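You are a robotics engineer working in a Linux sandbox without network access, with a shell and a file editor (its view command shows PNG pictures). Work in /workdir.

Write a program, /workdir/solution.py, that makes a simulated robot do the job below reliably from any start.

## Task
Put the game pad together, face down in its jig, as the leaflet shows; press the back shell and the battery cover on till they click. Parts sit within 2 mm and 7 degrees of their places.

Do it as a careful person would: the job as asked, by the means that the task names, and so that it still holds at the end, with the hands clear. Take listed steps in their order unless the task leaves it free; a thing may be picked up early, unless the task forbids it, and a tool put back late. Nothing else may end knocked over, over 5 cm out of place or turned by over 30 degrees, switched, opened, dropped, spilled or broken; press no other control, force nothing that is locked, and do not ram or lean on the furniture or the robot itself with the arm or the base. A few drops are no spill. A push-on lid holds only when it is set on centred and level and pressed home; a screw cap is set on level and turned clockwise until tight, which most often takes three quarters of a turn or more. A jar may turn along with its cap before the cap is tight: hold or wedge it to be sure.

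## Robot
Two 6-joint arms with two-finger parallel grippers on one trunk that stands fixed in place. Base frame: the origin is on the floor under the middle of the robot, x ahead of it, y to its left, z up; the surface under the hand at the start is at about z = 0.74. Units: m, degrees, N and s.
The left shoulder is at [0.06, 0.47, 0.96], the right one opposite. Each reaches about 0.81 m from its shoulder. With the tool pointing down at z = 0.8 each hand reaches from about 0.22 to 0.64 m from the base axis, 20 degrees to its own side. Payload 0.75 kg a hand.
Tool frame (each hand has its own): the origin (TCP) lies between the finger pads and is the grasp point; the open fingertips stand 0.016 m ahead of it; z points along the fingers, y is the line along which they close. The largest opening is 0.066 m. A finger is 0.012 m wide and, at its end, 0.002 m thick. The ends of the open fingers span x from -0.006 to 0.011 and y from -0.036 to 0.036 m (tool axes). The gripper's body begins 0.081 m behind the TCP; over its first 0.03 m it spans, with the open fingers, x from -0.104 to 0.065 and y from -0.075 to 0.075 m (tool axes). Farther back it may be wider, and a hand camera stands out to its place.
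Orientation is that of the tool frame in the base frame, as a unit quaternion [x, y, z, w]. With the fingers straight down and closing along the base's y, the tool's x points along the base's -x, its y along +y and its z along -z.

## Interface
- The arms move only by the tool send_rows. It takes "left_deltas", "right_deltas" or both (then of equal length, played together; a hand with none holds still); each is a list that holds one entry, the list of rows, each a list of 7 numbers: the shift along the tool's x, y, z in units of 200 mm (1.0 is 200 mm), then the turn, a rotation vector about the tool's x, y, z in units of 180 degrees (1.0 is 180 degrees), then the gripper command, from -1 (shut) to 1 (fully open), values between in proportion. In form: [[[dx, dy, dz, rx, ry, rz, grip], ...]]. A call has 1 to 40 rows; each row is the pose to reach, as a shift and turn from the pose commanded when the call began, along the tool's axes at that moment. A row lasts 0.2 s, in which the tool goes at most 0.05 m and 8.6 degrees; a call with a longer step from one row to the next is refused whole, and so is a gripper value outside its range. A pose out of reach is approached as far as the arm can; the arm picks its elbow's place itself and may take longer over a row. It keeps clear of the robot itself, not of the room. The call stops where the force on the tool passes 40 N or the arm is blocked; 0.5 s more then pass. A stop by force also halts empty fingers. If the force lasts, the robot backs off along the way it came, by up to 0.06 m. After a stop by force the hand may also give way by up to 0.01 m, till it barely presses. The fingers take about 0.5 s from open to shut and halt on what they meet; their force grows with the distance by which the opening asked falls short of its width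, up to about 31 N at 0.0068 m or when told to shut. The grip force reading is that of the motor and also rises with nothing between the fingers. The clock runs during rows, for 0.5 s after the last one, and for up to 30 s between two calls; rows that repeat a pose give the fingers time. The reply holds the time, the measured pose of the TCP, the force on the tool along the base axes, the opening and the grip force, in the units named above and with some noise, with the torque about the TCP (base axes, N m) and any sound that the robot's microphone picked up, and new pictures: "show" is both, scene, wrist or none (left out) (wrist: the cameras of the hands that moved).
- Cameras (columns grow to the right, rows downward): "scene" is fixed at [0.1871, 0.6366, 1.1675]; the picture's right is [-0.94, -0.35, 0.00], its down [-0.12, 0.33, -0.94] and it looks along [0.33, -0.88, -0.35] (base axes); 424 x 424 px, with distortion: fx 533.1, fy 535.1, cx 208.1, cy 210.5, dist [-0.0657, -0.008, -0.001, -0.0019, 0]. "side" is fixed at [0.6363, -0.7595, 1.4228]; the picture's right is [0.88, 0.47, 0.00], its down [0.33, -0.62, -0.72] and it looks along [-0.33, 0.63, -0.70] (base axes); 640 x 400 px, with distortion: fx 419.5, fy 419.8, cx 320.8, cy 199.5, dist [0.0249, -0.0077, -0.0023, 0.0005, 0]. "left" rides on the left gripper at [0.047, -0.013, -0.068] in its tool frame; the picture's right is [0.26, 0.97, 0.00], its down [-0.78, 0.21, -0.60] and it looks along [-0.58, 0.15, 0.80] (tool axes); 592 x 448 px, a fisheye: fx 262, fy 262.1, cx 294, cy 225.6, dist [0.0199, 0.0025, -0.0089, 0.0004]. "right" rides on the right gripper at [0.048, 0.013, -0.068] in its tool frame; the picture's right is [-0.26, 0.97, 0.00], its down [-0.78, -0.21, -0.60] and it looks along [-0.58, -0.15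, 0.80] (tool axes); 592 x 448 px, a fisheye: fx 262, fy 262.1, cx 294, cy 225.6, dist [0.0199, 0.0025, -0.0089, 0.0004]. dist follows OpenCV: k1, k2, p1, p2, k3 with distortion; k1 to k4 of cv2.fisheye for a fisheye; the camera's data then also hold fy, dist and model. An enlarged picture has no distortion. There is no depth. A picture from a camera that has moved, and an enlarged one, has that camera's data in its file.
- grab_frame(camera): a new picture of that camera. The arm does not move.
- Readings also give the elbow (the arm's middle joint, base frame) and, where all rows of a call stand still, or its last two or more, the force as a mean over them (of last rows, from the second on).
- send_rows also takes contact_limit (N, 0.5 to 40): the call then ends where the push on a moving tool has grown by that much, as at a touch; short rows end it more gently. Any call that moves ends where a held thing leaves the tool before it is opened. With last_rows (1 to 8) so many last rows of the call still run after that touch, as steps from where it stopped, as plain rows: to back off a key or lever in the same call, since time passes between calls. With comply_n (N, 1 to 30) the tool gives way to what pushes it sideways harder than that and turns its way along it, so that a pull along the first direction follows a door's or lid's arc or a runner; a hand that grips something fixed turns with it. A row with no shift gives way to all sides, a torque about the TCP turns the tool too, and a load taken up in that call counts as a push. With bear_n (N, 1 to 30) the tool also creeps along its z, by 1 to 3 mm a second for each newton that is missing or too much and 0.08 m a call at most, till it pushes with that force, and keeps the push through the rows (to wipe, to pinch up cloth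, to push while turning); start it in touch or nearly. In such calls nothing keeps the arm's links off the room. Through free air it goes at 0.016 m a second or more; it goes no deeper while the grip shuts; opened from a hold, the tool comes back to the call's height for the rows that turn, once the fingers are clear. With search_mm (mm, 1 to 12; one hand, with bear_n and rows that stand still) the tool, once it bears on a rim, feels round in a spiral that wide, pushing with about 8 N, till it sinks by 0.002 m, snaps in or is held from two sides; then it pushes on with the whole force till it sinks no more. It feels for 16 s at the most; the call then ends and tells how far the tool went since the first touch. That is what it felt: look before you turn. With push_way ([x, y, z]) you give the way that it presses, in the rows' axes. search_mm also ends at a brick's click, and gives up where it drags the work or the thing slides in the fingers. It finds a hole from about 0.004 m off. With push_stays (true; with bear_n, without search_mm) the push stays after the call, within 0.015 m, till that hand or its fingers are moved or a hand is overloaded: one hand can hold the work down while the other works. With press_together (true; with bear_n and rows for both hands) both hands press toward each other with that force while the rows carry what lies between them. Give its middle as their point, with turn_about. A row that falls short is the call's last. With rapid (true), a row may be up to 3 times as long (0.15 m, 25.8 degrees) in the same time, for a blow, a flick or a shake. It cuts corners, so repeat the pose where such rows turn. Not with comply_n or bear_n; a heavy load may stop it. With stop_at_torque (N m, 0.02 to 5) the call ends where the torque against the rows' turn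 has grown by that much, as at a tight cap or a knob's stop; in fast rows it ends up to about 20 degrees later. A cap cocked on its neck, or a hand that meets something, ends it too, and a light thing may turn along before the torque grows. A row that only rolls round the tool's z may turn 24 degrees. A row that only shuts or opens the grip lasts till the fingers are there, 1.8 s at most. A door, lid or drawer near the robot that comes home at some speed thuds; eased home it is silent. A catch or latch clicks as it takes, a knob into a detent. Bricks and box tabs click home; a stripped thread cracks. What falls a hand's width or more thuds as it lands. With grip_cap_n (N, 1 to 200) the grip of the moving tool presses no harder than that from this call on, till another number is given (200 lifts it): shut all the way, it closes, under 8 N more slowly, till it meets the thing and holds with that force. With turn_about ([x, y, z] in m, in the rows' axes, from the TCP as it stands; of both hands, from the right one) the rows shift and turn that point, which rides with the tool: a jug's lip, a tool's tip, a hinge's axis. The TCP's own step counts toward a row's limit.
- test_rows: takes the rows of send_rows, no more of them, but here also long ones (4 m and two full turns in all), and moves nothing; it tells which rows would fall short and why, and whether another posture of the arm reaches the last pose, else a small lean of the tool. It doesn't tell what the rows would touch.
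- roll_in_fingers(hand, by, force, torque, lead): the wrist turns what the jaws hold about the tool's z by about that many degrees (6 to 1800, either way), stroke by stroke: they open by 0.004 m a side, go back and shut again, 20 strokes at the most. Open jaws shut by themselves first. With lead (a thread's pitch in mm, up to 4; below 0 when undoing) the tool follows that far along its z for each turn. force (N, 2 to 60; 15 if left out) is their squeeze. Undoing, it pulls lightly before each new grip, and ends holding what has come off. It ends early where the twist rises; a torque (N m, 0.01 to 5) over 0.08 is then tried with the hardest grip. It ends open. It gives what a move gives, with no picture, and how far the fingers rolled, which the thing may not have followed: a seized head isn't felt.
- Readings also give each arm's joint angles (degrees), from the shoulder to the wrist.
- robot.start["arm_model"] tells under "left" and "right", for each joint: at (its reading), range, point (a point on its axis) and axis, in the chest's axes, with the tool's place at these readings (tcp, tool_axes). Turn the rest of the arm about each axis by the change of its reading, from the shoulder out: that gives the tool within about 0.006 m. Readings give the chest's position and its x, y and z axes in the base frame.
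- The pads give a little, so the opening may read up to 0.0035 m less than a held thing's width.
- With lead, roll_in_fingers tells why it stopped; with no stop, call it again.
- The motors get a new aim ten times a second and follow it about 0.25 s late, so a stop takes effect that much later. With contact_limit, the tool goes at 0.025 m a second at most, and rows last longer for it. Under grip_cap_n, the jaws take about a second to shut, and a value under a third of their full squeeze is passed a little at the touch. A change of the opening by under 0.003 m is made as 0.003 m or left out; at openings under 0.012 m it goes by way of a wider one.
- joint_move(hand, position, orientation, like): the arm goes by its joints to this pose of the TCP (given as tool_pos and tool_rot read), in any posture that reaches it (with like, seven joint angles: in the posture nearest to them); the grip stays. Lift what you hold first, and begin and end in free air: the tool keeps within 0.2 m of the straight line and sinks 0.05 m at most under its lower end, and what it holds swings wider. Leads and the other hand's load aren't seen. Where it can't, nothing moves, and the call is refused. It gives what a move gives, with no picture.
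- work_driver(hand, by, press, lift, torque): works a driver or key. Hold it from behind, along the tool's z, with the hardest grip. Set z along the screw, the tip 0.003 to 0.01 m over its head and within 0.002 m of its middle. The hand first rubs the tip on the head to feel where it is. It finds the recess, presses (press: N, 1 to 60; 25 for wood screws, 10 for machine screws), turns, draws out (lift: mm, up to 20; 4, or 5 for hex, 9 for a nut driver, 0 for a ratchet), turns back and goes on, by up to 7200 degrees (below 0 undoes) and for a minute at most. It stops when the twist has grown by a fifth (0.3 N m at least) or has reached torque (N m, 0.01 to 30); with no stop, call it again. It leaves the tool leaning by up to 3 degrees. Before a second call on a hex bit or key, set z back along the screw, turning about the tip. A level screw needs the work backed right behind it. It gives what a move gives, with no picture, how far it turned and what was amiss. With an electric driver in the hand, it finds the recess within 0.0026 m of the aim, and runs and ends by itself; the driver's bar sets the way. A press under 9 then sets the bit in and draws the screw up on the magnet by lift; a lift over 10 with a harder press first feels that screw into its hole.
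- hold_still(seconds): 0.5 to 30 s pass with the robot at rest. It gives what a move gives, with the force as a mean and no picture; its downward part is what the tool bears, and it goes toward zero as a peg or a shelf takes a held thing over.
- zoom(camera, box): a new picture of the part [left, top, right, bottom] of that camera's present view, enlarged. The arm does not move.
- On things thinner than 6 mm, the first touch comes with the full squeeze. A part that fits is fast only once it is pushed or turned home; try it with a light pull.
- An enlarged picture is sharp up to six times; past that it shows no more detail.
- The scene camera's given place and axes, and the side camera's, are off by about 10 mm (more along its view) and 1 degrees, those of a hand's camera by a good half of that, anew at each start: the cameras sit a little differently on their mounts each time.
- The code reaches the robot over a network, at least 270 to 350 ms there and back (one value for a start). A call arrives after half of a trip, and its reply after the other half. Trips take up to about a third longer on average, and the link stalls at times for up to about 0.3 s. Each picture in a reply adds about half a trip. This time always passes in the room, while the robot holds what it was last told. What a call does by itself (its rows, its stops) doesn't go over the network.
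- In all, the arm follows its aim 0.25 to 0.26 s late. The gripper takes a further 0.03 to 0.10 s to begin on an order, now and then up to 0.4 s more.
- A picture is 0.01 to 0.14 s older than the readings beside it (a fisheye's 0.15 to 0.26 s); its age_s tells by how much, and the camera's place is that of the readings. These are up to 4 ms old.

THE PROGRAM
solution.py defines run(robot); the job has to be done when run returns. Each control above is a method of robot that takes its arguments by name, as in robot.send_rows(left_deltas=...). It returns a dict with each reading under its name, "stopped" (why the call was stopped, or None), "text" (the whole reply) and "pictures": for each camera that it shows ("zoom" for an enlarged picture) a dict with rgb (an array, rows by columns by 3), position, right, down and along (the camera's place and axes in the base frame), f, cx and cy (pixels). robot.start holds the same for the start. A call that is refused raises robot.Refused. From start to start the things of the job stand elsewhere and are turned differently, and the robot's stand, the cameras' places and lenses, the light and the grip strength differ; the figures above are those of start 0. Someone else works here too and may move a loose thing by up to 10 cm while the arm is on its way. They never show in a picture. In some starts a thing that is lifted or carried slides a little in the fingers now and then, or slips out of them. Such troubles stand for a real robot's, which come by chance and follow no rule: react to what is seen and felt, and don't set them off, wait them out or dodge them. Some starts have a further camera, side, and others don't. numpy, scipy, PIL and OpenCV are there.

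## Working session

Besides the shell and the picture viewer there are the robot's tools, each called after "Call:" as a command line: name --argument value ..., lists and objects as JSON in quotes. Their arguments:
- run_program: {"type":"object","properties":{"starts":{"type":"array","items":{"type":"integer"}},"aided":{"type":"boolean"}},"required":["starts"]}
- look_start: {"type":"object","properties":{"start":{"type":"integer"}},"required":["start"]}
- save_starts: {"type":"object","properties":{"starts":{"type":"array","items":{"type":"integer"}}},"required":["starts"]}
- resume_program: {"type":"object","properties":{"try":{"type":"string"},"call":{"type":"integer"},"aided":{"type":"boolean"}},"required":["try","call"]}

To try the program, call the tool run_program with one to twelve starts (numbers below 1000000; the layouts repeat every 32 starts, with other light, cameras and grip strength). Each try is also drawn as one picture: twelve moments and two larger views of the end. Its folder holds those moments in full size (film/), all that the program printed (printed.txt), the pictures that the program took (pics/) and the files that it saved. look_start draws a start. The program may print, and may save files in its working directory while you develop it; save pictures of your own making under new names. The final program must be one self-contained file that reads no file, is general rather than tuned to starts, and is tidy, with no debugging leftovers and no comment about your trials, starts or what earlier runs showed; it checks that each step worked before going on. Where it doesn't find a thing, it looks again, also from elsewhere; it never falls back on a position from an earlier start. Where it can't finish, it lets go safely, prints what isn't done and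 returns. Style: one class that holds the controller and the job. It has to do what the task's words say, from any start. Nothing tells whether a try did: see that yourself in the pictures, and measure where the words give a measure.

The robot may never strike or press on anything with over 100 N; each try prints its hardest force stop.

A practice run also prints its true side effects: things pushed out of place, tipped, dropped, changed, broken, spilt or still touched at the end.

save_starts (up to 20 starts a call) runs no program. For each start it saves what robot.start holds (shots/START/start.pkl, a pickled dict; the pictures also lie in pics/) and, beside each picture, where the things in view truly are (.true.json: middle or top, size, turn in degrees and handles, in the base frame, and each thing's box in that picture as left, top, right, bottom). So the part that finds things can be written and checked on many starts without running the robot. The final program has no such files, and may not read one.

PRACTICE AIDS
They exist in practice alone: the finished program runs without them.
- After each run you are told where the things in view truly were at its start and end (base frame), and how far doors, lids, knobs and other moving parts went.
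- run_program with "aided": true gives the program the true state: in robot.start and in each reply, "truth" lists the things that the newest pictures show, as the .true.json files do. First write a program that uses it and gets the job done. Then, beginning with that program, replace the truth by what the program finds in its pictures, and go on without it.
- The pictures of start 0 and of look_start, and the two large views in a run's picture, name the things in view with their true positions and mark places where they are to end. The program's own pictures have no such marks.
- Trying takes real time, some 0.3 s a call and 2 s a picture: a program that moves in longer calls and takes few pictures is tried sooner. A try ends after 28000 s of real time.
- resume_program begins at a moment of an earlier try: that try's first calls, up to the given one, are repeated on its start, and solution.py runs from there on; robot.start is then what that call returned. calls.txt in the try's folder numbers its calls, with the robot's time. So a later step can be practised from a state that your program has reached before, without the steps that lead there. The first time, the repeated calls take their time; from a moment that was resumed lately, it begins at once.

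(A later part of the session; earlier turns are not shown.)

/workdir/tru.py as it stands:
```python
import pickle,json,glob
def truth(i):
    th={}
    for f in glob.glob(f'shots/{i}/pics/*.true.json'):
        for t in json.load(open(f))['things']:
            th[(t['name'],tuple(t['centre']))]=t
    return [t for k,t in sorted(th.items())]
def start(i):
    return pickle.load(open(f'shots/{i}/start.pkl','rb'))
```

```bash
cd /workdir; python3 - <<'EOF'
from tru import *
S={}
for i in range(16):
    for t in truth(i):
        if 'size' in t: S.setdefault(t['name'],set()).add((tuple(t['size']),tuple(t.get('foot_top_z',[])),t.get('tilt')))
for k,v in S.items(): print(k,v)
print([ (t['centre'],t['yaw']) for i in range(16) for t in truth(i) if t['name']=='front shell'])
print(start(0)['arm_model']['left'])
print(start(0)['arm_model']['right'])
EOF
cat runs/002_start0/pics/009_zoom.json; cat runs/002_start0/calls.txt | tail -3; python3 -c "
from PIL import Image
print(Image.open('runs/002_start0/pics/009_zoom.png').size,Image.open('runs/002_start0/pics/010_zoom.png').size)"
```

```text
alcohol bottle {((0.034, 0.034, 0.086), (0.74, 0.826), 0)}
back shell {((0.146, 0.058, 0.018), (0.74, 0.758), 0)}
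battery cover {((0.05, 0.034, 0.012), (0.74, 0.752), 0)}
battery pack {((0.041, 0.025, 0.009), (0.74, 0.749), 0)}
contact rubber {((0.044, 0.044, 0.004), (0.754, 0.758), 0)}
cream pad button {((0.013, 0.013, 0.012), (0.74, 0.751), 0)}
direction key {((0.031, 0.031, 0.012), (0.74, 0.751), 0)}
front shell {((0.146, 0.058, 0.018), (0.75, 0.768), 0)}
orange pad button {((0.013, 0.013, 0.012), (0.74, 0.751), 0)}
pad circuit board {((0.132, 0.046, 0.007), (0.754, 0.761), 0)}
polish bottle {((0.031, 0.031, 0.072), (0.74, 0.812), 0)}
ribbed rest {((0.156, 0.124, 0.014), (0.74, 0.754), 0)}
start key strip {((0.032, 0.011, 0.01), (0.74, 0.75), 0)}
swab tube {((0.029, 0.029, 0.086), (0.74, 0.826), 0)}
yellow plug {((0.012, 0.012, 0.051), (0.74, 0.752), 90)}
contact spray can {((0.038, 0.038, 0.105), (0.74, 0.845), 0)}
[([0.475, -0.15, 0.759], -90.0), ([0.475, -0.05, 0.759], -90.0), ([0.525, -0.1, 0.759], -90.0), ([0.475, -0.05, 0.759], -90.0), ([0.475, -0.1, 0.759], -90.0), ([0.475, 0.0, 0.759], -90.0), ([0.475, -0.05, 0.759], -90.0), ([0.525, 0.0, 0.759], -90.0), ([0.475, -0.05, 0.759], -90.0), ([0.475, -0.1, 0.759], -90.0), ([0.475, 0.0, 0.759], -90.0), ([0.475, -0.1, 0.759], -90.0), ([0.475, 0.05, 0.759], -90.0), ([0.475, -0.15, 0.759], -90.0)]
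{'at': [58.69, 52.62, 0.0, 25.77, 0.09, 102.54, 58.58], 'range': [[-175.0, 175.0], [-104.0, 70.0], [0.0, 0.0], [2.0, 178.0], [-175.0, 175.0], [-105.0, 126.0], [-175.0, 175.0]], 'point': [[0.06, 0.47, -0.048], [0.06, 0.47, 0.0], [0.06, 0.47, 0.0], [0.2027, 0.2354, 0.1348], [0.3045, 0.0681, 0.175], [0.3554, -0.0156, 0.1952], [0.3544, -0.0143, 0.0904]], 'axis': [[0.0, 0.0, -1.0], [0.8544, 0.5197, 0.0], [0.0, 0.0, 0.0], [0.8544, 0.5197, 0.0], [-0.509, 0.8369, -0.2013], [0.8545, 0.5194, -0.0016], [0.0098, -0.0131, 0.9999]], 'slides': [False, False, False, False, False, False, False], 'tcp': [0.3535, -0.013, -0.0045], 'tool_axes': [[-1.0, 0.0014, 0.009], [0.0015, 0.9999, 0.013], [-0.009, 0.0131, -0.9999]]}
{'at': [18.96, -12.59, 0.0, 112.6, -0.05, 80.46, 18.86], 'range': [[-175.0, 175.0], [-104.0, 70.0], [0.0, 0.0], [2.0, 178.0], [-175.0, 175.0], [-105.0, 126.0], [-175.0, 175.0]], 'point': [[0.06, -0.47, -0.048], [0.06, -0.47, 0.0], [0.06, -0.47, 0.0], [0.0531, -0.4724, 0.3058], [0.2394, -0.4084, 0.271], [0.3325, -0.3764, 0.2536], [0.3317, -0.3767, 0.1489]], 'axis': [[0.0, 0.0, 1.0], [-0.325, 0.9457, 0.0], [0.0, 0.0, 0.0], [-0.325, 0.9457, 0.0], [0.9313, 0.32, -0.1738], [-0.3251, 0.9457, -0.0009], [-0.0075, -0.0035, -1.0]], 'slides': [False, False, False, False, False, False, False], 'tcp': [0.3311, -0.3771, 0.0539], 'tool_axes': [[-1.0, -0.0012, 0.0067], [-0.0013, 1.0, -0.0035], [-0.0067, -0.0035, -1.0]]}
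{"position": [0.3063, -0.0261, 1.0237], "right": [-0.2534, 0.9673, 0.0163], "down": [0.7829, 0.1951, 0.5908], "along": [0.5683, 0.1625, -0.8067], "f": 424.5, "cx": 572.2, "cy": -56.1, "age_s": 0.187}8 3.5 s zoom
9 4.0 s zoom
10 4.5 s zoom
(592, 592) (592, 592)
```

```bash
cd /workdir; cat > lib0.py <<'EOF'
import numpy as np, pickle
from scipy.spatial.transform import Rotation as Rot
def tool_R(yaw, tilt=0.0):
    """yaw: heading of the tool's -x (deg); tilt>0 points the fingers along that heading."""
    R0=np.diag([-1.,1,-1])
    return Rot.from_euler('z',yaw,degrees=True).as_matrix()@Rot.from_euler('y',-tilt,degrees=True).as_matrix()@R0
class Bot:
    def __init__(s,robot):
        s.r=robot; s.last=robot.start; s.log=[]
        s.p={h:np.array(robot.start[h+'_tool_pos']) for h in ('left','right')}
        s.R={h:Rot.from_quat(robot.start[h+'_tool_rot']).as_matrix() for h in ('left','right')}
        s.g={'left':1.,'right':1.}
    def meas(s,h):
        return np.array(s.last[h+'_tool_pos']),Rot.from_quat(s.last[h+'_tool_rot']).as_matrix()
    def move(s,h,p=None,R=None,g=None,step=0.04,rstep=7,hold=1,quiet=False,**kw):
        p0,R0=s.p[h],s.R[h]
        p=p0 if p is None else np.array(p,float); R=R0 if R is None else R
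        if g is not None: s.g[h]=g
        d=R0.T@(p-p0); rv=Rot.from_matrix(R0.T@R).as_rotvec(degrees=True)
        n=int(max(1,np.ceil(np.linalg.norm(d)/step),np.ceil(np.linalg.norm(rv)/rstep)))
        rows=[list(d*(i/n)/0.2)+list(rv*(i/n)/180)+[s.g[h]] for i in range(1,n+1)]
        rows+=[rows[-1]]*hold
        s.last=s.r.send_rows(**{h+'_deltas':[[[float(x) for x in r] for r in rows]]},**kw)
        s.p[h],s.R[h]=p,R
        pm,Rm=s.meas(h)
        if not quiet: print(f"{s.last['time_s']:.1f} {h} cmd",np.round(p,4),'err mm',np.round((pm-p)*1e3,1),'rot',np.round(Rot.from_matrix(Rm@R.T).as_rotvec(degrees=True),2),'F',s.last[h+'_ft_force'],'op',s.last[h+'_opening'],s.last['stopped'] or '')
        return s.last
def project(pic,P):
    P=np.atleast_2d(P)-pic['position']
    x,y,z=P@pic['right'],P@pic['down'],P@pic['along']
    if pic.get('model')=='fisheye':
        r=np.hypot(x,y); th=np.arctan2(r,z); k=pic['dist']
        td=th*(1+k[0]*th**2+k[1]*th**4+k[2]*th**6+k[3]*th**8)
        return np.c_[pic['cx']+pic['f']*td*x/r,pic['cy']+pic['fy']*td*y/r]
    return np.c_[pic['cx']+pic['f']*x/z,pic['cy']+pic['f']*y/z]
EOF
cat > solution.py <<'EOF'
import sys,os
print(os.getcwd(), os.listdir('.'))
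sys.path.insert(0,'/workdir')
from lib0 import *
def run(robot):
    b=Bot(robot)
    b.move('left',[0.35,0.25,0.98])
    h='right'
    for p,yaw,tilt in [([0.475,-0.15,0.84],0,0),([0.475,-0.15,0.82],35,0),([0.47,-0.15,0.82],0,-25)]:
        b.move(h,p,tool_R(yaw,tilt))
        pic=robot.grab_frame(camera=h)['pictures'][h]
        for P in ([0.475,-0.15,0.759],):
            u,v=project(pic,P)[0]
            robot.zoom(camera=h,box=[int(u-130),int(v-130),int(u+130),int(v+130)])
    print(b.last['text'])
EOF
```

```text
(no output)
```

Call:
run_program --starts '[0]'

```text
start 0: the program ran to its end; ended at 13 s after 10 calls; force stops 0; side effects: none; picture: runs/003_start0/film.png
truly, at the start (base frame, m): orange pad button middle [0.443, -0.268, 0.746], turned 130.0 degrees; cream pad button middle [0.396, -0.19, 0.746], turned 77.0 degrees; cream pad button middle [0.342, -0.079, 0.746], turned -178.0 degrees; orange pad button middle [0.392, -0.101, 0.746], turned 5.0 degrees; direction key middle [0.445, -0.337, 0.746], turned -120.0 degrees; start key strip middle [0.298, 0.009, 0.745], turned 23.0 degrees; contact rubber middle [0.492, 0.122, 0.756], turned -117.0 degrees; contact rubber middle [0.457, 0.054, 0.756], turned -117.0 degrees; pad circuit board middle [0.529, 0.06, 0.758], turned -117.0 degrees; battery pack middle [0.362, -0.416, 0.744], turned 24.0 degrees; back shell middle [0.558, -0.349, 0.749], turned 78.0 degrees; battery cover middle [0.345, -0.277, 0.746], turned -60.0 degrees; front shell middle [0.475, -0.15, 0.759], turned -90.0 degrees; ribbed rest middle [0.502, 0.074, 0.747], turned -117.0 degrees; alcohol bottle middle [0.375, -0.532, 0.783], turned -80.0 degrees; polish bottle middle [0.3, -0.532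, 0.776], turned -95.0 degrees
truly, at the end (base frame, m): orange pad button middle [0.443, -0.268, 0.746], turned 130.0 degrees; cream pad button middle [0.396, -0.19, 0.746], turned 77.0 degrees; cream pad button middle [0.342, -0.079, 0.746], turned -178.0 degrees; orange pad button middle [0.392, -0.101, 0.746], turned 5.0 degrees; direction key middle [0.445, -0.337, 0.746], turned -120.0 degrees; start key strip middle [0.298, 0.009, 0.745], turned 23.0 degrees; contact rubber middle [0.492, 0.122, 0.756], turned -117.0 degrees; contact rubber middle [0.457, 0.054, 0.756], turned -117.0 degrees; pad circuit board middle [0.529, 0.06, 0.758], turned -117.0 degrees; battery pack middle [0.362, -0.416, 0.744], turned 24.0 degrees; back shell middle [0.558, -0.349, 0.749], turned 78.0 degrees; battery cover middle [0.345, -0.277, 0.746], turned -60.0 degrees; front shell middle [0.475, -0.15, 0.759], turned -90.0 degrees; ribbed rest middle [0.502, 0.074, 0.747], turned -117.0 degrees; yellow lead middle [0.372, 0.331, 0.743]; leaflet middle [0.727, -0.169, 0.873], turned -92.0 degrees
/workdir/runs/003_start0 ['.link', 'solution.py', 'printed.txt', 'pics']
2.3 left cmd [0.35 0.25 0.98] err mm [-1.5 -0.3 -5.1] rot [0.12 0.69 0.  ] F [9.4, -8.1, 2.3] op 0.066 
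5.1 right cmd [ 0.475 -0.15   0.84 ] err mm [ 1.8 -1.4  0.8] rot [-0.34  0.11  0.11] F [-13.1, -10.8, -0.9] op 0.066 
8.1 right cmd [ 0.475 -0.15   0.82 ] err mm [2.4 0.2 3.9] rot [ 0.03 -0.47 -0.56] F [2.7, 1.6, 4.5] op 0.066 
11.5 right cmd [ 0.47 -0.15  0.82] err mm [0.8 0.2 0.6] rot [-0.31 -0.4   0.19] F [-21.1, -13.1, 1.1] op 0.066 
time_s: 11.5
left_tool_pos: [0.3481, 0.2507, 0.9747]
left_tool_rot: [0.0, 1.0, 0.007, -0.009]
left_ft_force: [6.7, -4.9, -0.1]
left_ft_torque: [0.15, 0.11, -0.03]
left_opening: 0.066
left_grip_force: 0.1
left_joint angles: [37.3, 3.5, 0.0, 102.2, 0.1, 75.6, 37.2]
left_elbow: [0.122, 0.4231, 1.256]
right_tool_pos: [0.4708, -0.1498, 0.8206]
right_tool_rot: [-0.001, 0.977, -0.003, -0.213]
right_ft_force: [-21.1, -13.1, 1.1]
right_ft_torque: [0.08, -0.29, -0.04]
right_opening: 0.066
right_grip_force: 0.1
right_joint angles: [33.1, 62.1, 0.0, 36.6, 13.1, 102.3, 33.3]
right_elbow: [0.306, -0.31, 1.0479]
right joints allow a turn about the tool's z of: [140.0, -200.0]
chest position: [-0.0001, 0.0, 0.9601]
chest axes: [[1.0, 0.0, 0.0], [0.0, 1.0, 0.0], [0.0, 0.0, 1.0]]
```

```bash
cd /workdir; cat > mont.py <<'EOF'
import sys,glob
from PIL import Image, ImageDraw
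def mont(fs,cols=3,out='pics/m1.png',size=None):
    ims=[Image.open(f).convert('RGB') if isinstance(f,str) else Image.fromarray(f) for f in fs]
    if size: ims=[i.resize((size,int(i.height*size/i.width)),Image.LANCZOS) for i in ims]
    w=max(i.width for i in ims);h=max(i.height for i in ims)
    W=Image.new('RGB',(w*min(cols,len(ims)),h*((len(ims)+cols-1)//cols)))
    for i,im in enumerate(ims):
        if isinstance(fs[i],str): ImageDraw.Draw(im).text((3,3),fs[i].split('/')[-1][:-4],fill=(255,0,255))
        W.paste(im,((i%cols)*w,(i//cols)*h))
    W.save(out)
if __name__=='__main__':
    run,cols,size=sys.argv[1],int(sys.argv[2]),int(sys.argv[3])
    fs=[]
    for n in sys.argv[4:]:
        a,_,b=n.partition('-')
        for k in range(int(a),int(b or a)+1): fs+=sorted(glob.glob(f'runs/{run}*/pics/{k:03d}_*.png'))
    mont(fs,cols,size=size or None)
EOF
ls runs/003_start0/pics; python3 mont.py 003 3 0 1-12
```

```text
000_left.json
000_left.png
000_right.json
000_right.png
000_scene.json
000_scene.png
000_side.json
000_side.png
004_right.json
004_right.png
005_zoom.json
005_zoom.png
007_right.json
007_right.png
008_zoom.json
008_zoom.png
011_right.json
011_right.png
012_zoom.json
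012_zoom.png
```

View /workdir/pics/m1.png

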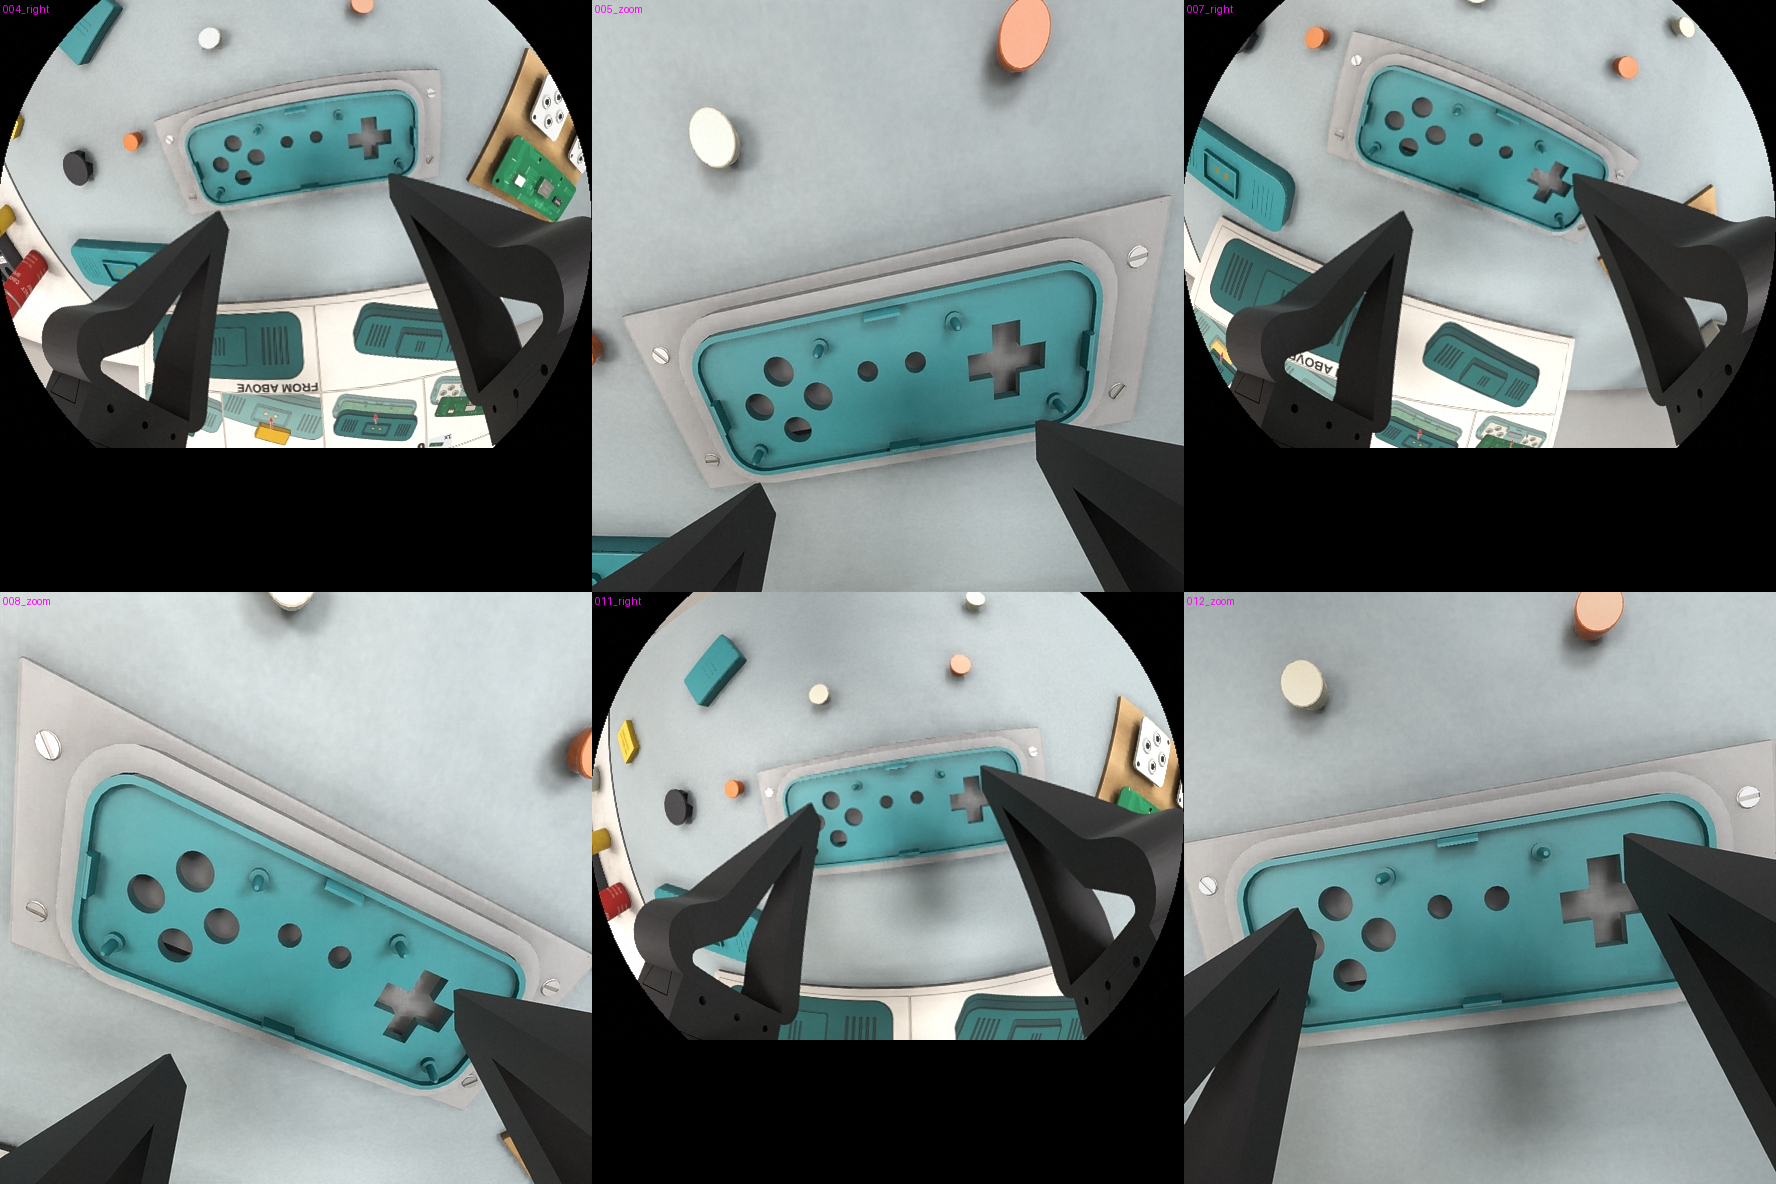

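```bash
cd /workdir; cat >> lib0.py <<'EOF'
CAM={'left':(np.array([0.047,-0.013,-0.068]),np.array([[0.26,0.97,0],[-0.78,0.21,-0.6],[-0.58,0.15,0.8]])),
     'right':(np.array([0.048,0.013,-0.068]),np.array([[-0.26,0.97,0],[-0.78,-0.21,-0.6],[-0.58,-0.15,0.8]]))}
def campic(b,h):
    p,R=b.meas(h); t,A=CAM[h]
    return dict(position=p+R@t,right=R@A[0],down=R@A[1],along=R@A[2],f=262.,fy=262.1,cx=294.,cy=225.6,dist=[0.0199,0.0025,-0.0089,0.0004],model='fisheye')
def shoot(b,h,P,half):
    u,v=project(campic(b,h),P)[0]
    u=np.clip(u,half,592-half); v=np.clip(v,half,448-half)
    return b.r.zoom(camera=h,box=[int(u-half),int(v-half),int(u+half),int(v+half)])['pictures']['zoom']
def view(b,h,P,yaw,tilt,dist,half,up=0.0):
    """camera axis through P from dist"""
    R=tool_R(yaw,tilt); t,A=CAM[h]
    d=A[2]-up*A[1]; d/=np.linalg.norm(d)
    p=np.array(P)-R@d*dist-R@t
    b.move(h,p,R,hold=3)
    return shoot(b,h,P,half)
EOF
cat > solution.py <<'EOF'
import sys,os
sys.path.insert(0,'/workdir')
from lib0 import *
def run(robot):
    b=Bot(robot)
    b.move('left',[0.35,0.25,0.98])
    h='right'
    b.move(h,[0.5,-0.17,1.0],tool_R(0,15))
    robot.grab_frame(camera=h)
    for y in (-0.07,-0.135,-0.2,-0.265):
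        shoot(b,h,[0.745,y,0.915],45)
    b.move(h,[0.5,-0.17,0.94],tool_R(0,15))
    for y in (-0.07,-0.135,-0.2,-0.265):
        shoot(b,h,[0.715,y,0.86],50)
    b.move(h,[0.45,-0.17,0.9],tool_R(0,0))
    S=[0.475,-0.15,0.752]
    for P,yaw,tilt,dist,half,up in [(S,0,-20,0.16,135,.3),([0.475,-0.19,0.752],0,-20,0.135,75,.2),([0.475,-0.11,0.752],20,-10,0.135,75,.2),([0.475,-0.19,0.752],50,20,0.15,70,.15),([0.475,-0.11,0.752],-20,20,0.15,70,.15),
        ([0.445,-0.337,0.746],0,25,0.15,45,0.1),([0.443,-0.268,0.746],30,25,0.15,45,0.1),([0.443,-0.268,0.746],0,-25,0.13,45,0.1),([0.345,-0.277,0.746],30,20,0.15,60,0.1),([0.345,-0.277,0.746],0,-20,0.13,70,0.1),
        ([0.362,-0.416,0.746],24,-20,0.2,45,0.1),([0.558,-0.349,0.749],0,-20,0.2,110,.3),([0.558,-0.349,0.749],20,10,0.18,110,.3),([0.298,0.009,0.745],80,25,0.15,45,0.1)]:
        view(b,h,P,yaw,tilt,dist,half,up)
    b.move(h,[0.33,-0.3,0.98],tool_R(0,0))
    h='left'
    for P,yaw,tilt,dist,half,up in [([0.492,0.122,0.756],-27,-20,0.135,65,.2),([0.492,0.122,0.756],-50,25,0.15,60,.2),([0.529,0.06,0.758],-27,0,0.17,110,.3),([0.529,0.06,0.758],-80,25,0.17,90,.2),([0.457,0.054,0.756],-27,0,0.135,65,.2)]:
        view(b,h,P,yaw,tilt,dist,half,up)
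EOF
```

```text
(no output)
```

Call:
run_program --starts '[0]'

```text
start 0: the program ran to its end; ended at 77 s after 52 calls; force stops 0; side effects: none; picture: runs/004_start0/film.png
truly, at the start (base frame, m): orange pad button middle [0.443, -0.268, 0.746], turned 130.0 degrees; cream pad button middle [0.396, -0.19, 0.746], turned 77.0 degrees; cream pad button middle [0.342, -0.079, 0.746], turned -178.0 degrees; orange pad button middle [0.392, -0.101, 0.746], turned 5.0 degrees; direction key middle [0.445, -0.337, 0.746], turned -120.0 degrees; start key strip middle [0.298, 0.009, 0.745], turned 23.0 degrees; contact rubber middle [0.492, 0.122, 0.756], turned -117.0 degrees; contact rubber middle [0.457, 0.054, 0.756], turned -117.0 degrees; pad circuit board middle [0.529, 0.06, 0.758], turned -117.0 degrees; battery pack middle [0.362, -0.416, 0.744], turned 24.0 degrees; back shell middle [0.558, -0.349, 0.749], turned 78.0 degrees; battery cover middle [0.345, -0.277, 0.746], turned -60.0 degrees; front shell middle [0.475, -0.15, 0.759], turned -90.0 degrees; ribbed rest middle [0.502, 0.074, 0.747], turned -117.0 degrees; alcohol bottle middle [0.375, -0.532, 0.783], turned -80.0 degrees; polish bottle middle [0.3, -0.532, 0.776], turned -95.0 degrees
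truly, at the end (base frame, m): orange pad button middle [0.402, -0.306, 0.746], turned 132.0 degrees; cream pad button middle [0.396, -0.19, 0.746], turned 77.0 degrees; cream pad button middle [0.342, -0.079, 0.746], turned -178.0 degrees; orange pad button middle [0.392, -0.101, 0.746], turned 5.0 degrees; direction key middle [0.445, -0.337, 0.746], turned -120.0 degrees; start key strip middle [0.298, 0.009, 0.745], turned 23.0 degrees; contact rubber middle [0.492, 0.122, 0.756], turned -117.0 degrees; contact rubber middle [0.457, 0.054, 0.756], turned -117.0 degrees; pad circuit board middle [0.529, 0.06, 0.758], turned -117.0 degrees; battery pack middle [0.362, -0.416, 0.744], turned 24.0 degrees; back shell middle [0.558, -0.349, 0.749], turned 78.0 degrees; battery cover middle [0.345, -0.277, 0.746], turned -60.0 degrees; ribbed rest middle [0.502, 0.074, 0.747], turned -117.0 degrees; front shell middle [0.475, -0.15, 0.759], turned -90.0 degrees; yellow plug middle [0.484, 0.297, 0.746], turned -90.0 degrees; yellow lead middle [0.372, 0.331, 0.743]
] op 0.066 
12.0 right cmd [ 0.45 -0.17  0.9 ] err mm [2.8 1.  3.4] rot [ 0.23 -0.57 -0.34] F [1.6, 1.6, 3.7] op 0.066 
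14.1 right cmd [ 0.4984 -0.1497  0.8311] err mm [ 1.   1.9 -0.3] rot [-0.28  0.04  0.4 ] F [-10.2, -6.7, 0.7] op 0.066 
16.4 right cmd [ 0.4857 -0.1887  0.8055] err mm [ -3.7  -1.6 -20.8] rot [-1.26  2.15  0.11] F [21.3, 11.7, -5.6] op 0.066 
19.1 right cmd [ 0.4758 -0.1083  0.8065] err mm [-1.  -1.7 -1.1] rot [-0.4  0.3 -0.2] F [-10.5, -9.4, 2.2] op 0.066 
22.4 right cmd [ 0.4448 -0.2188  0.8052] err mm [ -2.7  -0.3 -13.4] rot [-0.95  1.67 -0.07] F [9.9, 6.6, -6.0] op 0.066 
26.3 right cmd [ 0.4376 -0.0915  0.8052] err mm [ 0.7 -3.   1.1] rot [-0.36 -0.18 -0.06] F [-6.8, -9.5, 3.1] op 0.066 
29.6 right cmd [ 0.395  -0.3307  0.7894] err mm [ 0.7  1.2 -5.6] rot [-0.51  1.1  -0.35] F [8.2, 6.4, -6.8] op 0.066 
32.5 right cmd [ 0.3965 -0.2876  0.7894] err mm [-2.3 -0.6 -1.5] rot [-0.23  0.29  0.14] F [-6.1, -2.7, 3.0] op 0.066 
36.2 right cmd [ 0.4459 -0.2643  0.7925] err mm [0.4 0.1 1.8] rot [ 0.01 -0.4   0.58] F [-13.6, -5.3, 2.4] op 0.066 
39.7 right cmd [ 0.302  -0.2946  0.7936] err mm [ 0.2 -1.4 -5.1] rot [-0.88  0.7  -0.11] F [8.6, 4.6, -6.9] op 0.066 
43.2 right cmd [ 0.3439 -0.2733  0.7925] err mm [0.6 0.4 2.4] rot [ 0.06 -0.66  0.34] F [-9.6, -5.1, 3.1] op 0.066 
45.9 right cmd [ 0.3445 -0.4099  0.8608] err mm [ 0.4  1.4 -6.8] rot [-0.09  0.83 -0.21] F [10.4, 2.8, -5.2] op 0.066 
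48.6 right cmd [ 0.5818 -0.3453  0.868 ] err mm [-6.2  0.2  1.3] rot [-0.01  0.04  0.58] F [-11.7, -1.8, 0.7] op 0.066 
51.8 right cmd [ 0.53   -0.3571  0.8466] err mm [ -8.3  -2.8 -14.6] rot [-0.43  2.12  0.46] F [14.2, 4.0, -4.1] op 0.066 
55.9 right cmd [ 0.2831 -0.0392  0.7884] err mm [ -9.8 -10.9   0.4] rot [-0.52 -0.23  0.38] F [-4.7, -8.3, 5.6] op 0.066 
59.9 right cmd [ 0.33 -0.3   0.98] err mm [-8.9 -3.2 -9.5] rot [-0.69  1.15  1.03] F [1.0, 0.6, -7.2] op 0.066 
62.3 left cmd [0.5001 0.1164 0.8098] err mm [-15.   14.9  22.2] rot [-1.29 -2.42  3.08] F [-13.2, 10.4, 0.8] op 0.066 
65.8 left cmd [0.4625 0.1527 0.8106] err mm [-21.3  11.7   7.4] rot [-0.24 -0.76  2.69] F [10.4, -8.0, -5.2] op 0.066 
68.7 left cmd [0.5201 0.0632 0.8497] err mm [-16.2  16.9  23.2] rot [-0.87 -2.15  2.99] F [-19.4, 17.5, -1.9] op 0.066 
72.4 left cmd [0.514  0.1159 0.8255] err mm [-20.1  14.2   5.2] rot [-0.17 -0.86  3.08] F [13.4, -8.3, -3.9] op 0.066 
76.1 left cmd [0.4482 0.057  0.8099] err mm [-14.2  11.9  21.4] rot [-1.26 -2.29  2.74] F [-12.1, 13.4, -0.1] op 0.066
```

```bash
cd /workdir; python3 - <<'EOF'
import glob,numpy as np
from PIL import Image
from mont import mont
fs=sorted(glob.glob('runs/004_start0/pics/*zoom.png'))
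print([f[-12:-9] for f in fs])
mont([np.array(Image.open(f).rotate(180)) for f in fs[:8]],4,size=440)
EOF
```

```text
['005', '006', '007', '008', '010', '011', '012', '013', '017', '020', '022', '025', '027', '030', '032', '035', '037', '040', '042', '045', '047', '050', '054', '056', '059', '061', '064']
```

View /workdir/pics/m1.png

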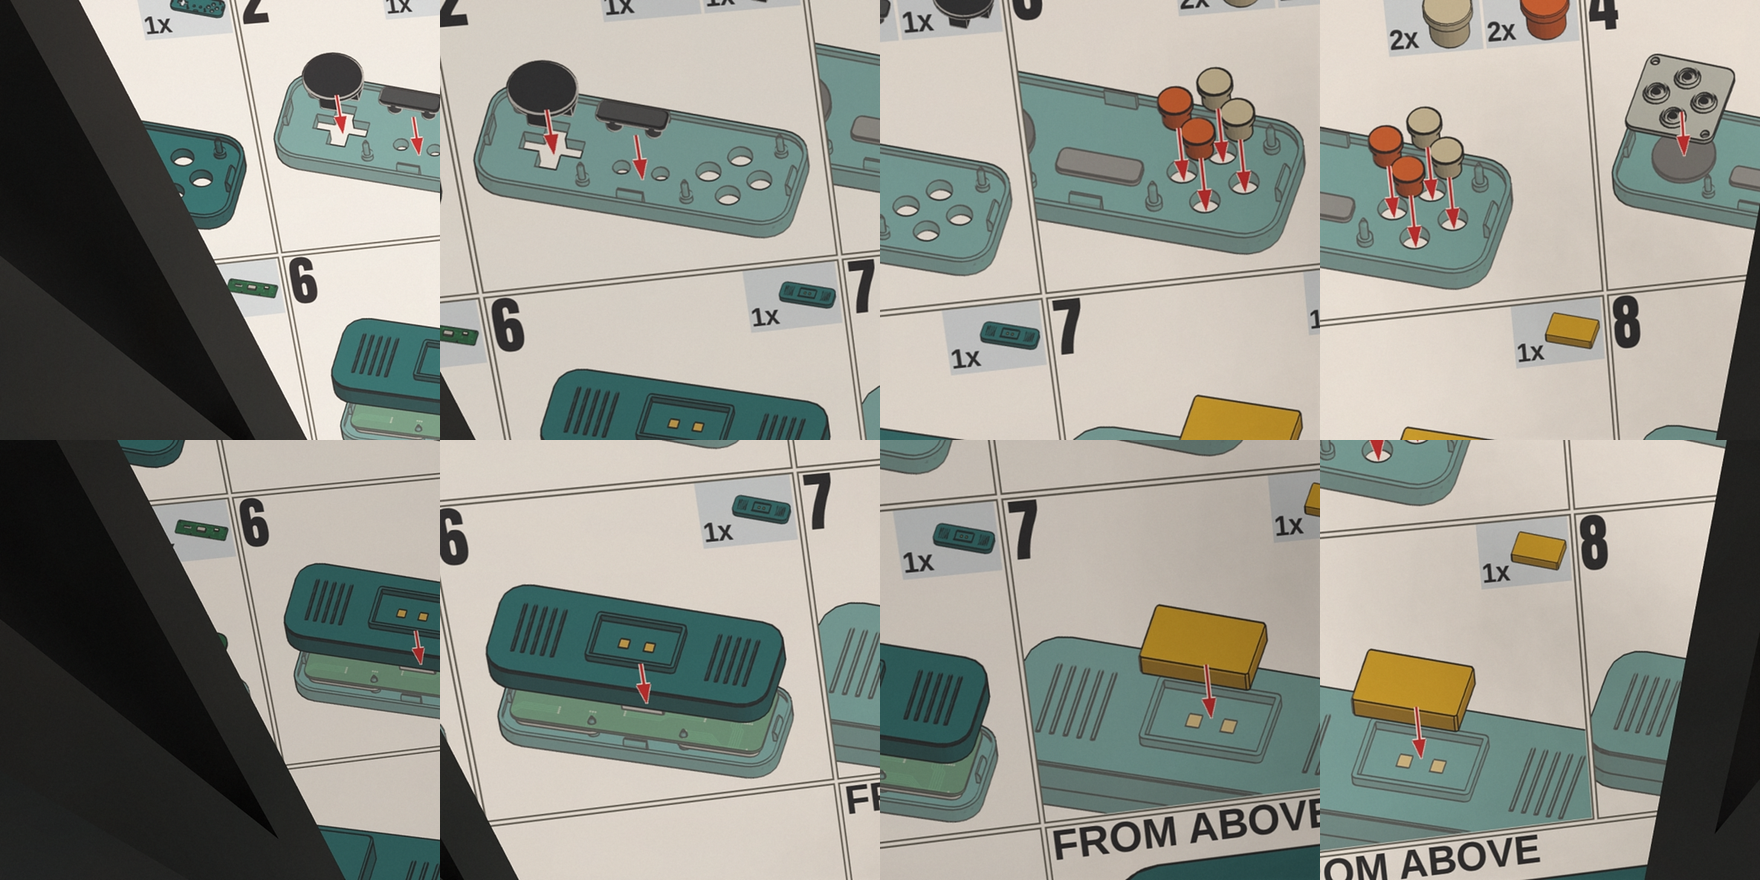

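```bash
cd /workdir; python3 mont.py 004 3 0 17 20 22 25 27 30; cp pics/m1.png pics/m2.png; python3 mont.py 004 4 440 32-54
```

```text
(no output)
```

View /workdir/pics/m2.png

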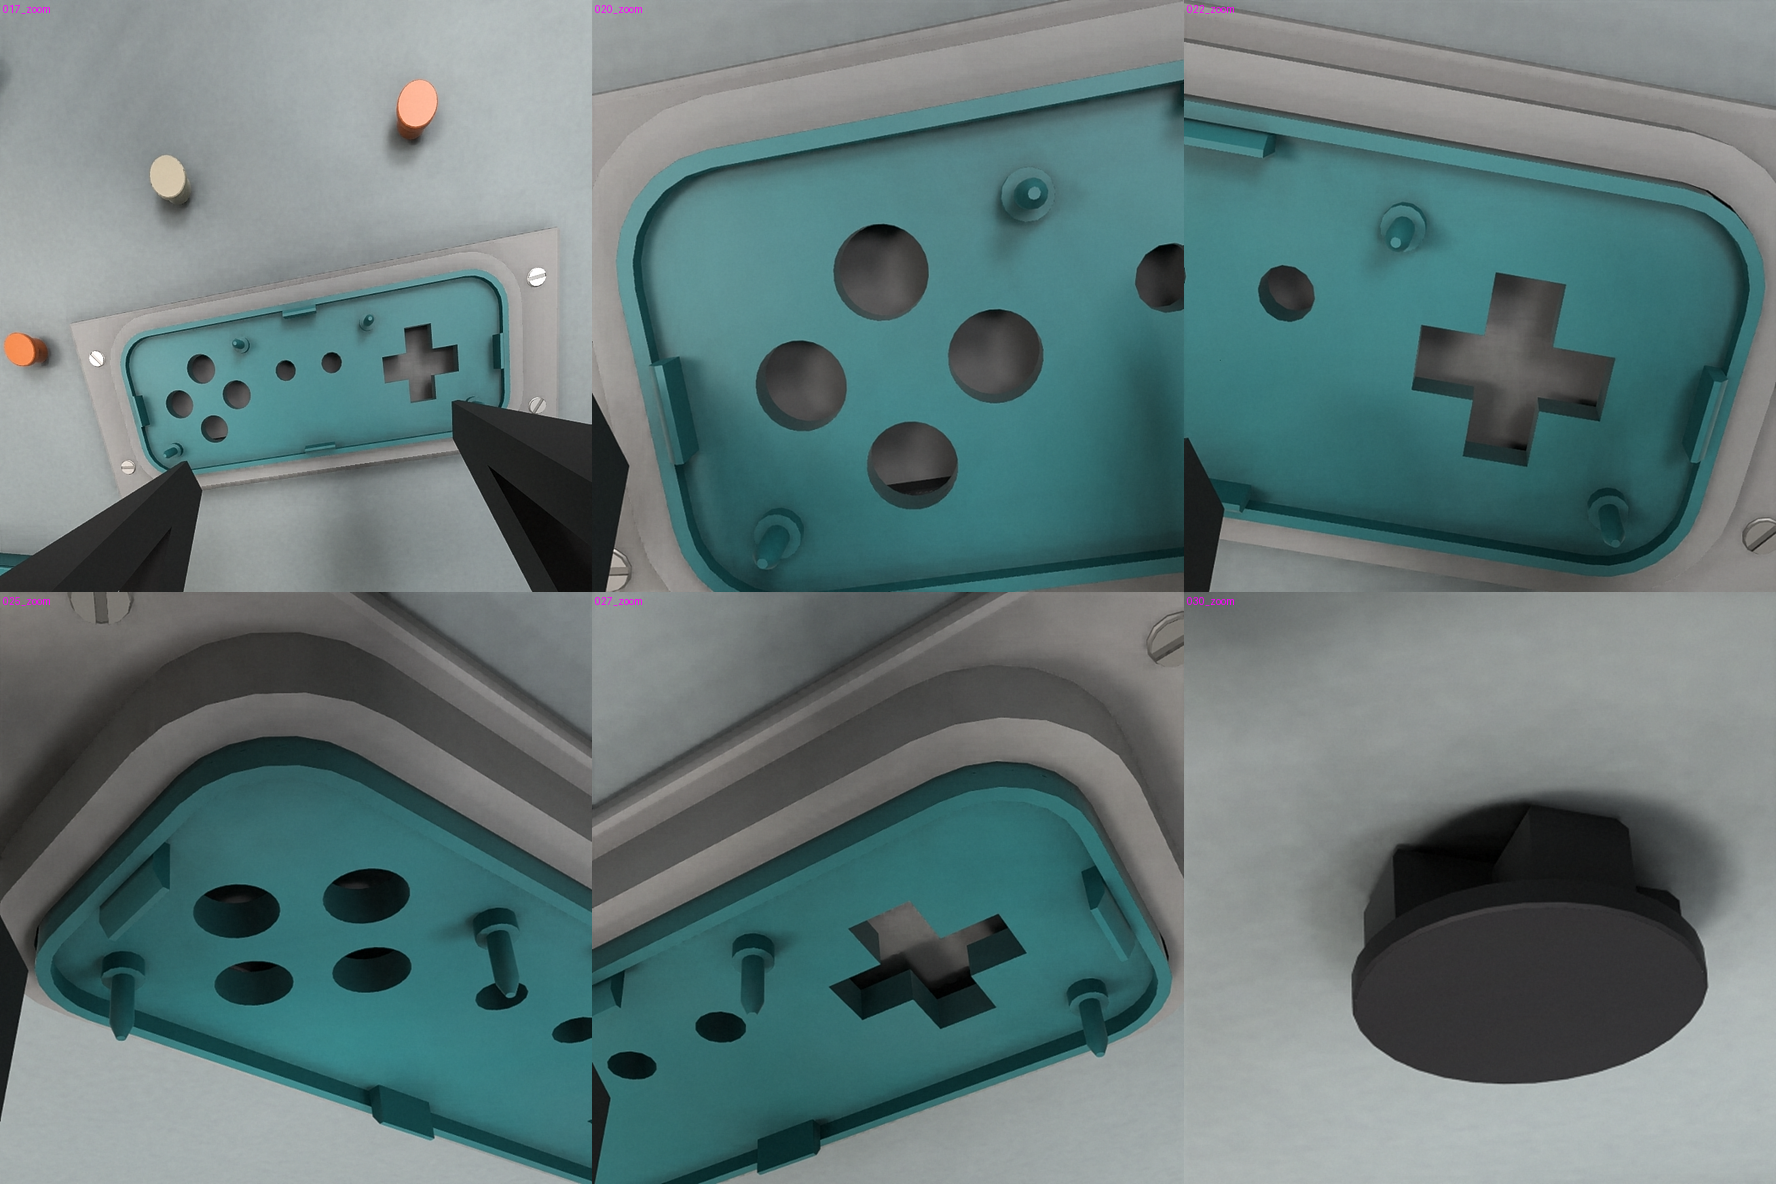

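View /workdir/pics/m1.png

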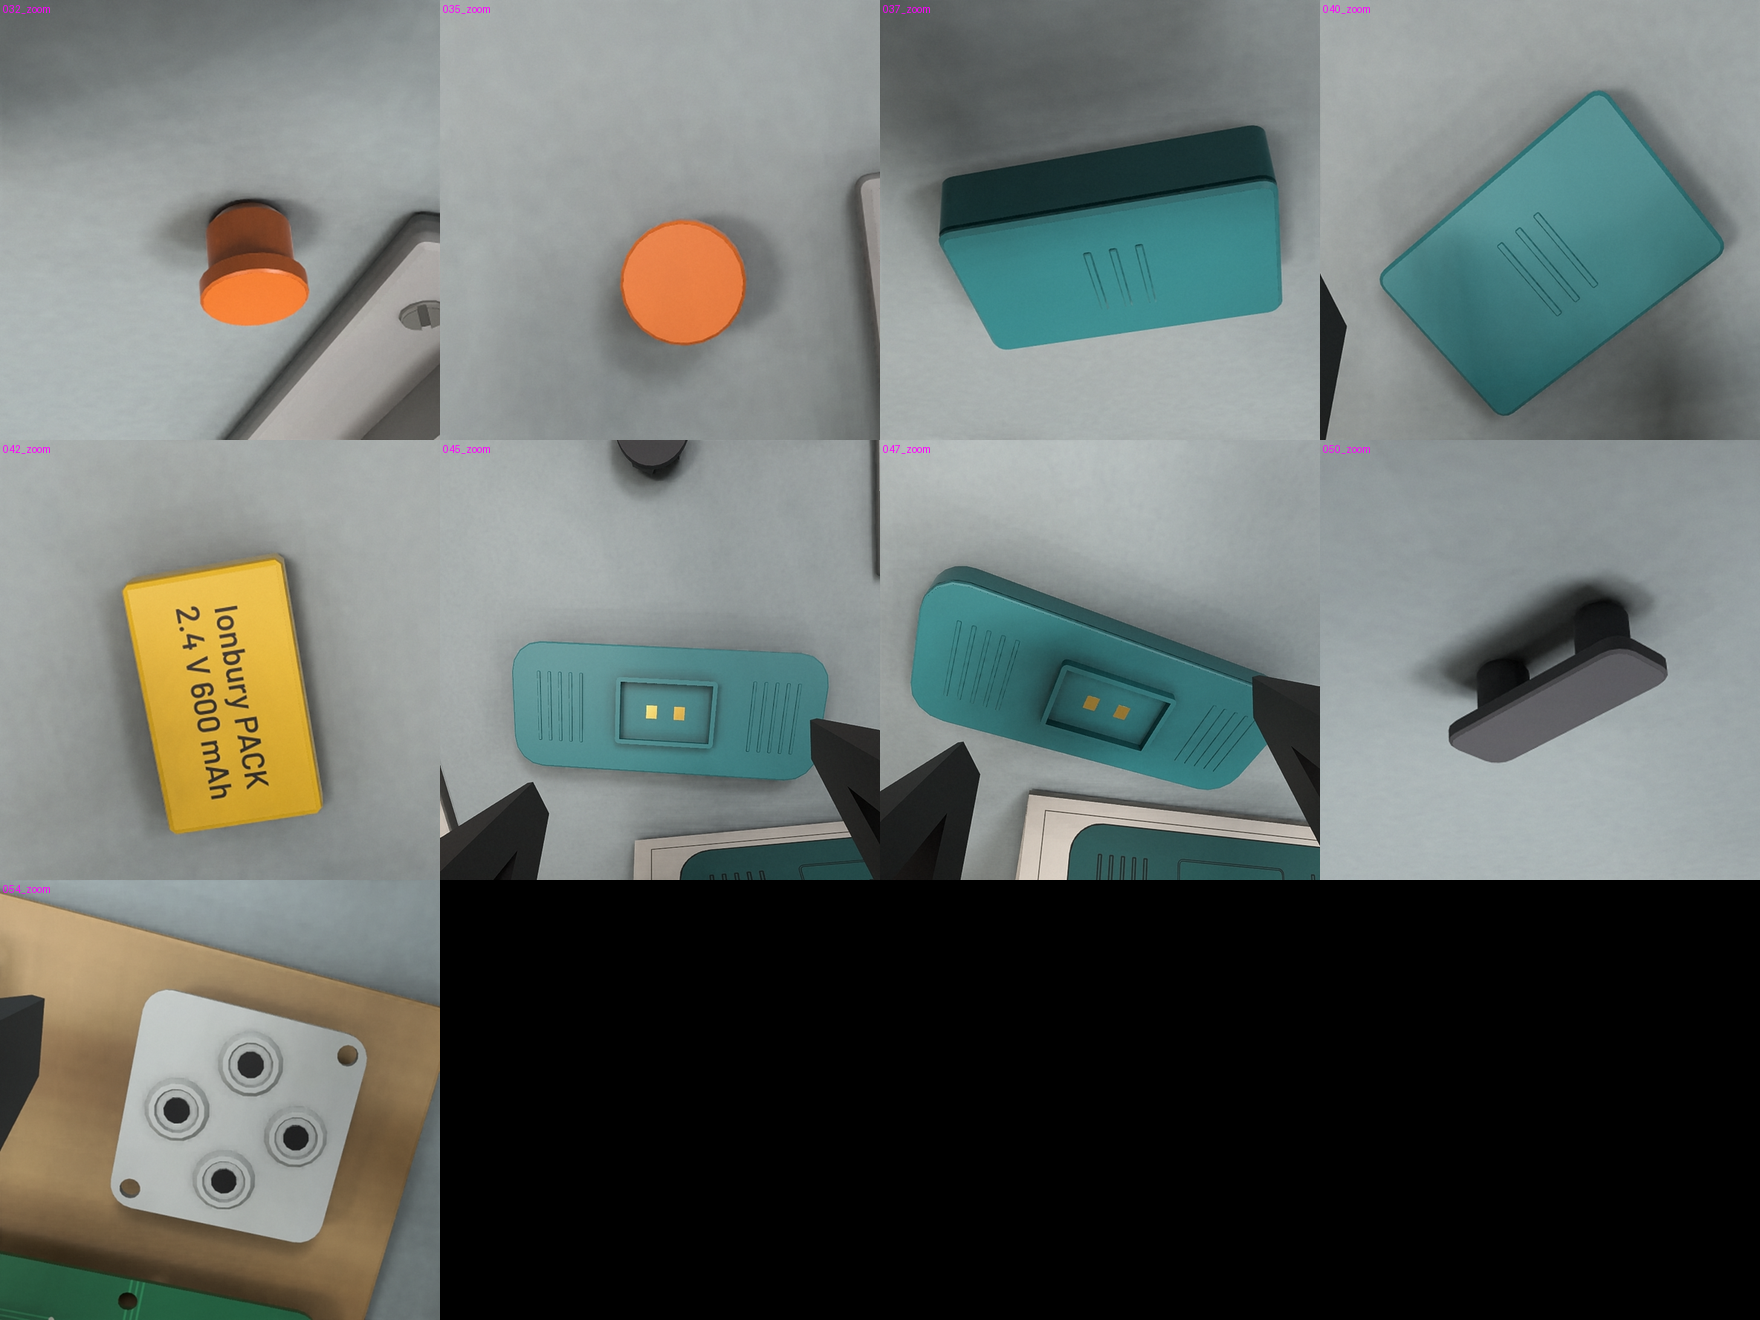

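```bash
cd /workdir; python3 mont.py 004 3 0 56-61
```

```text
(no output)
```

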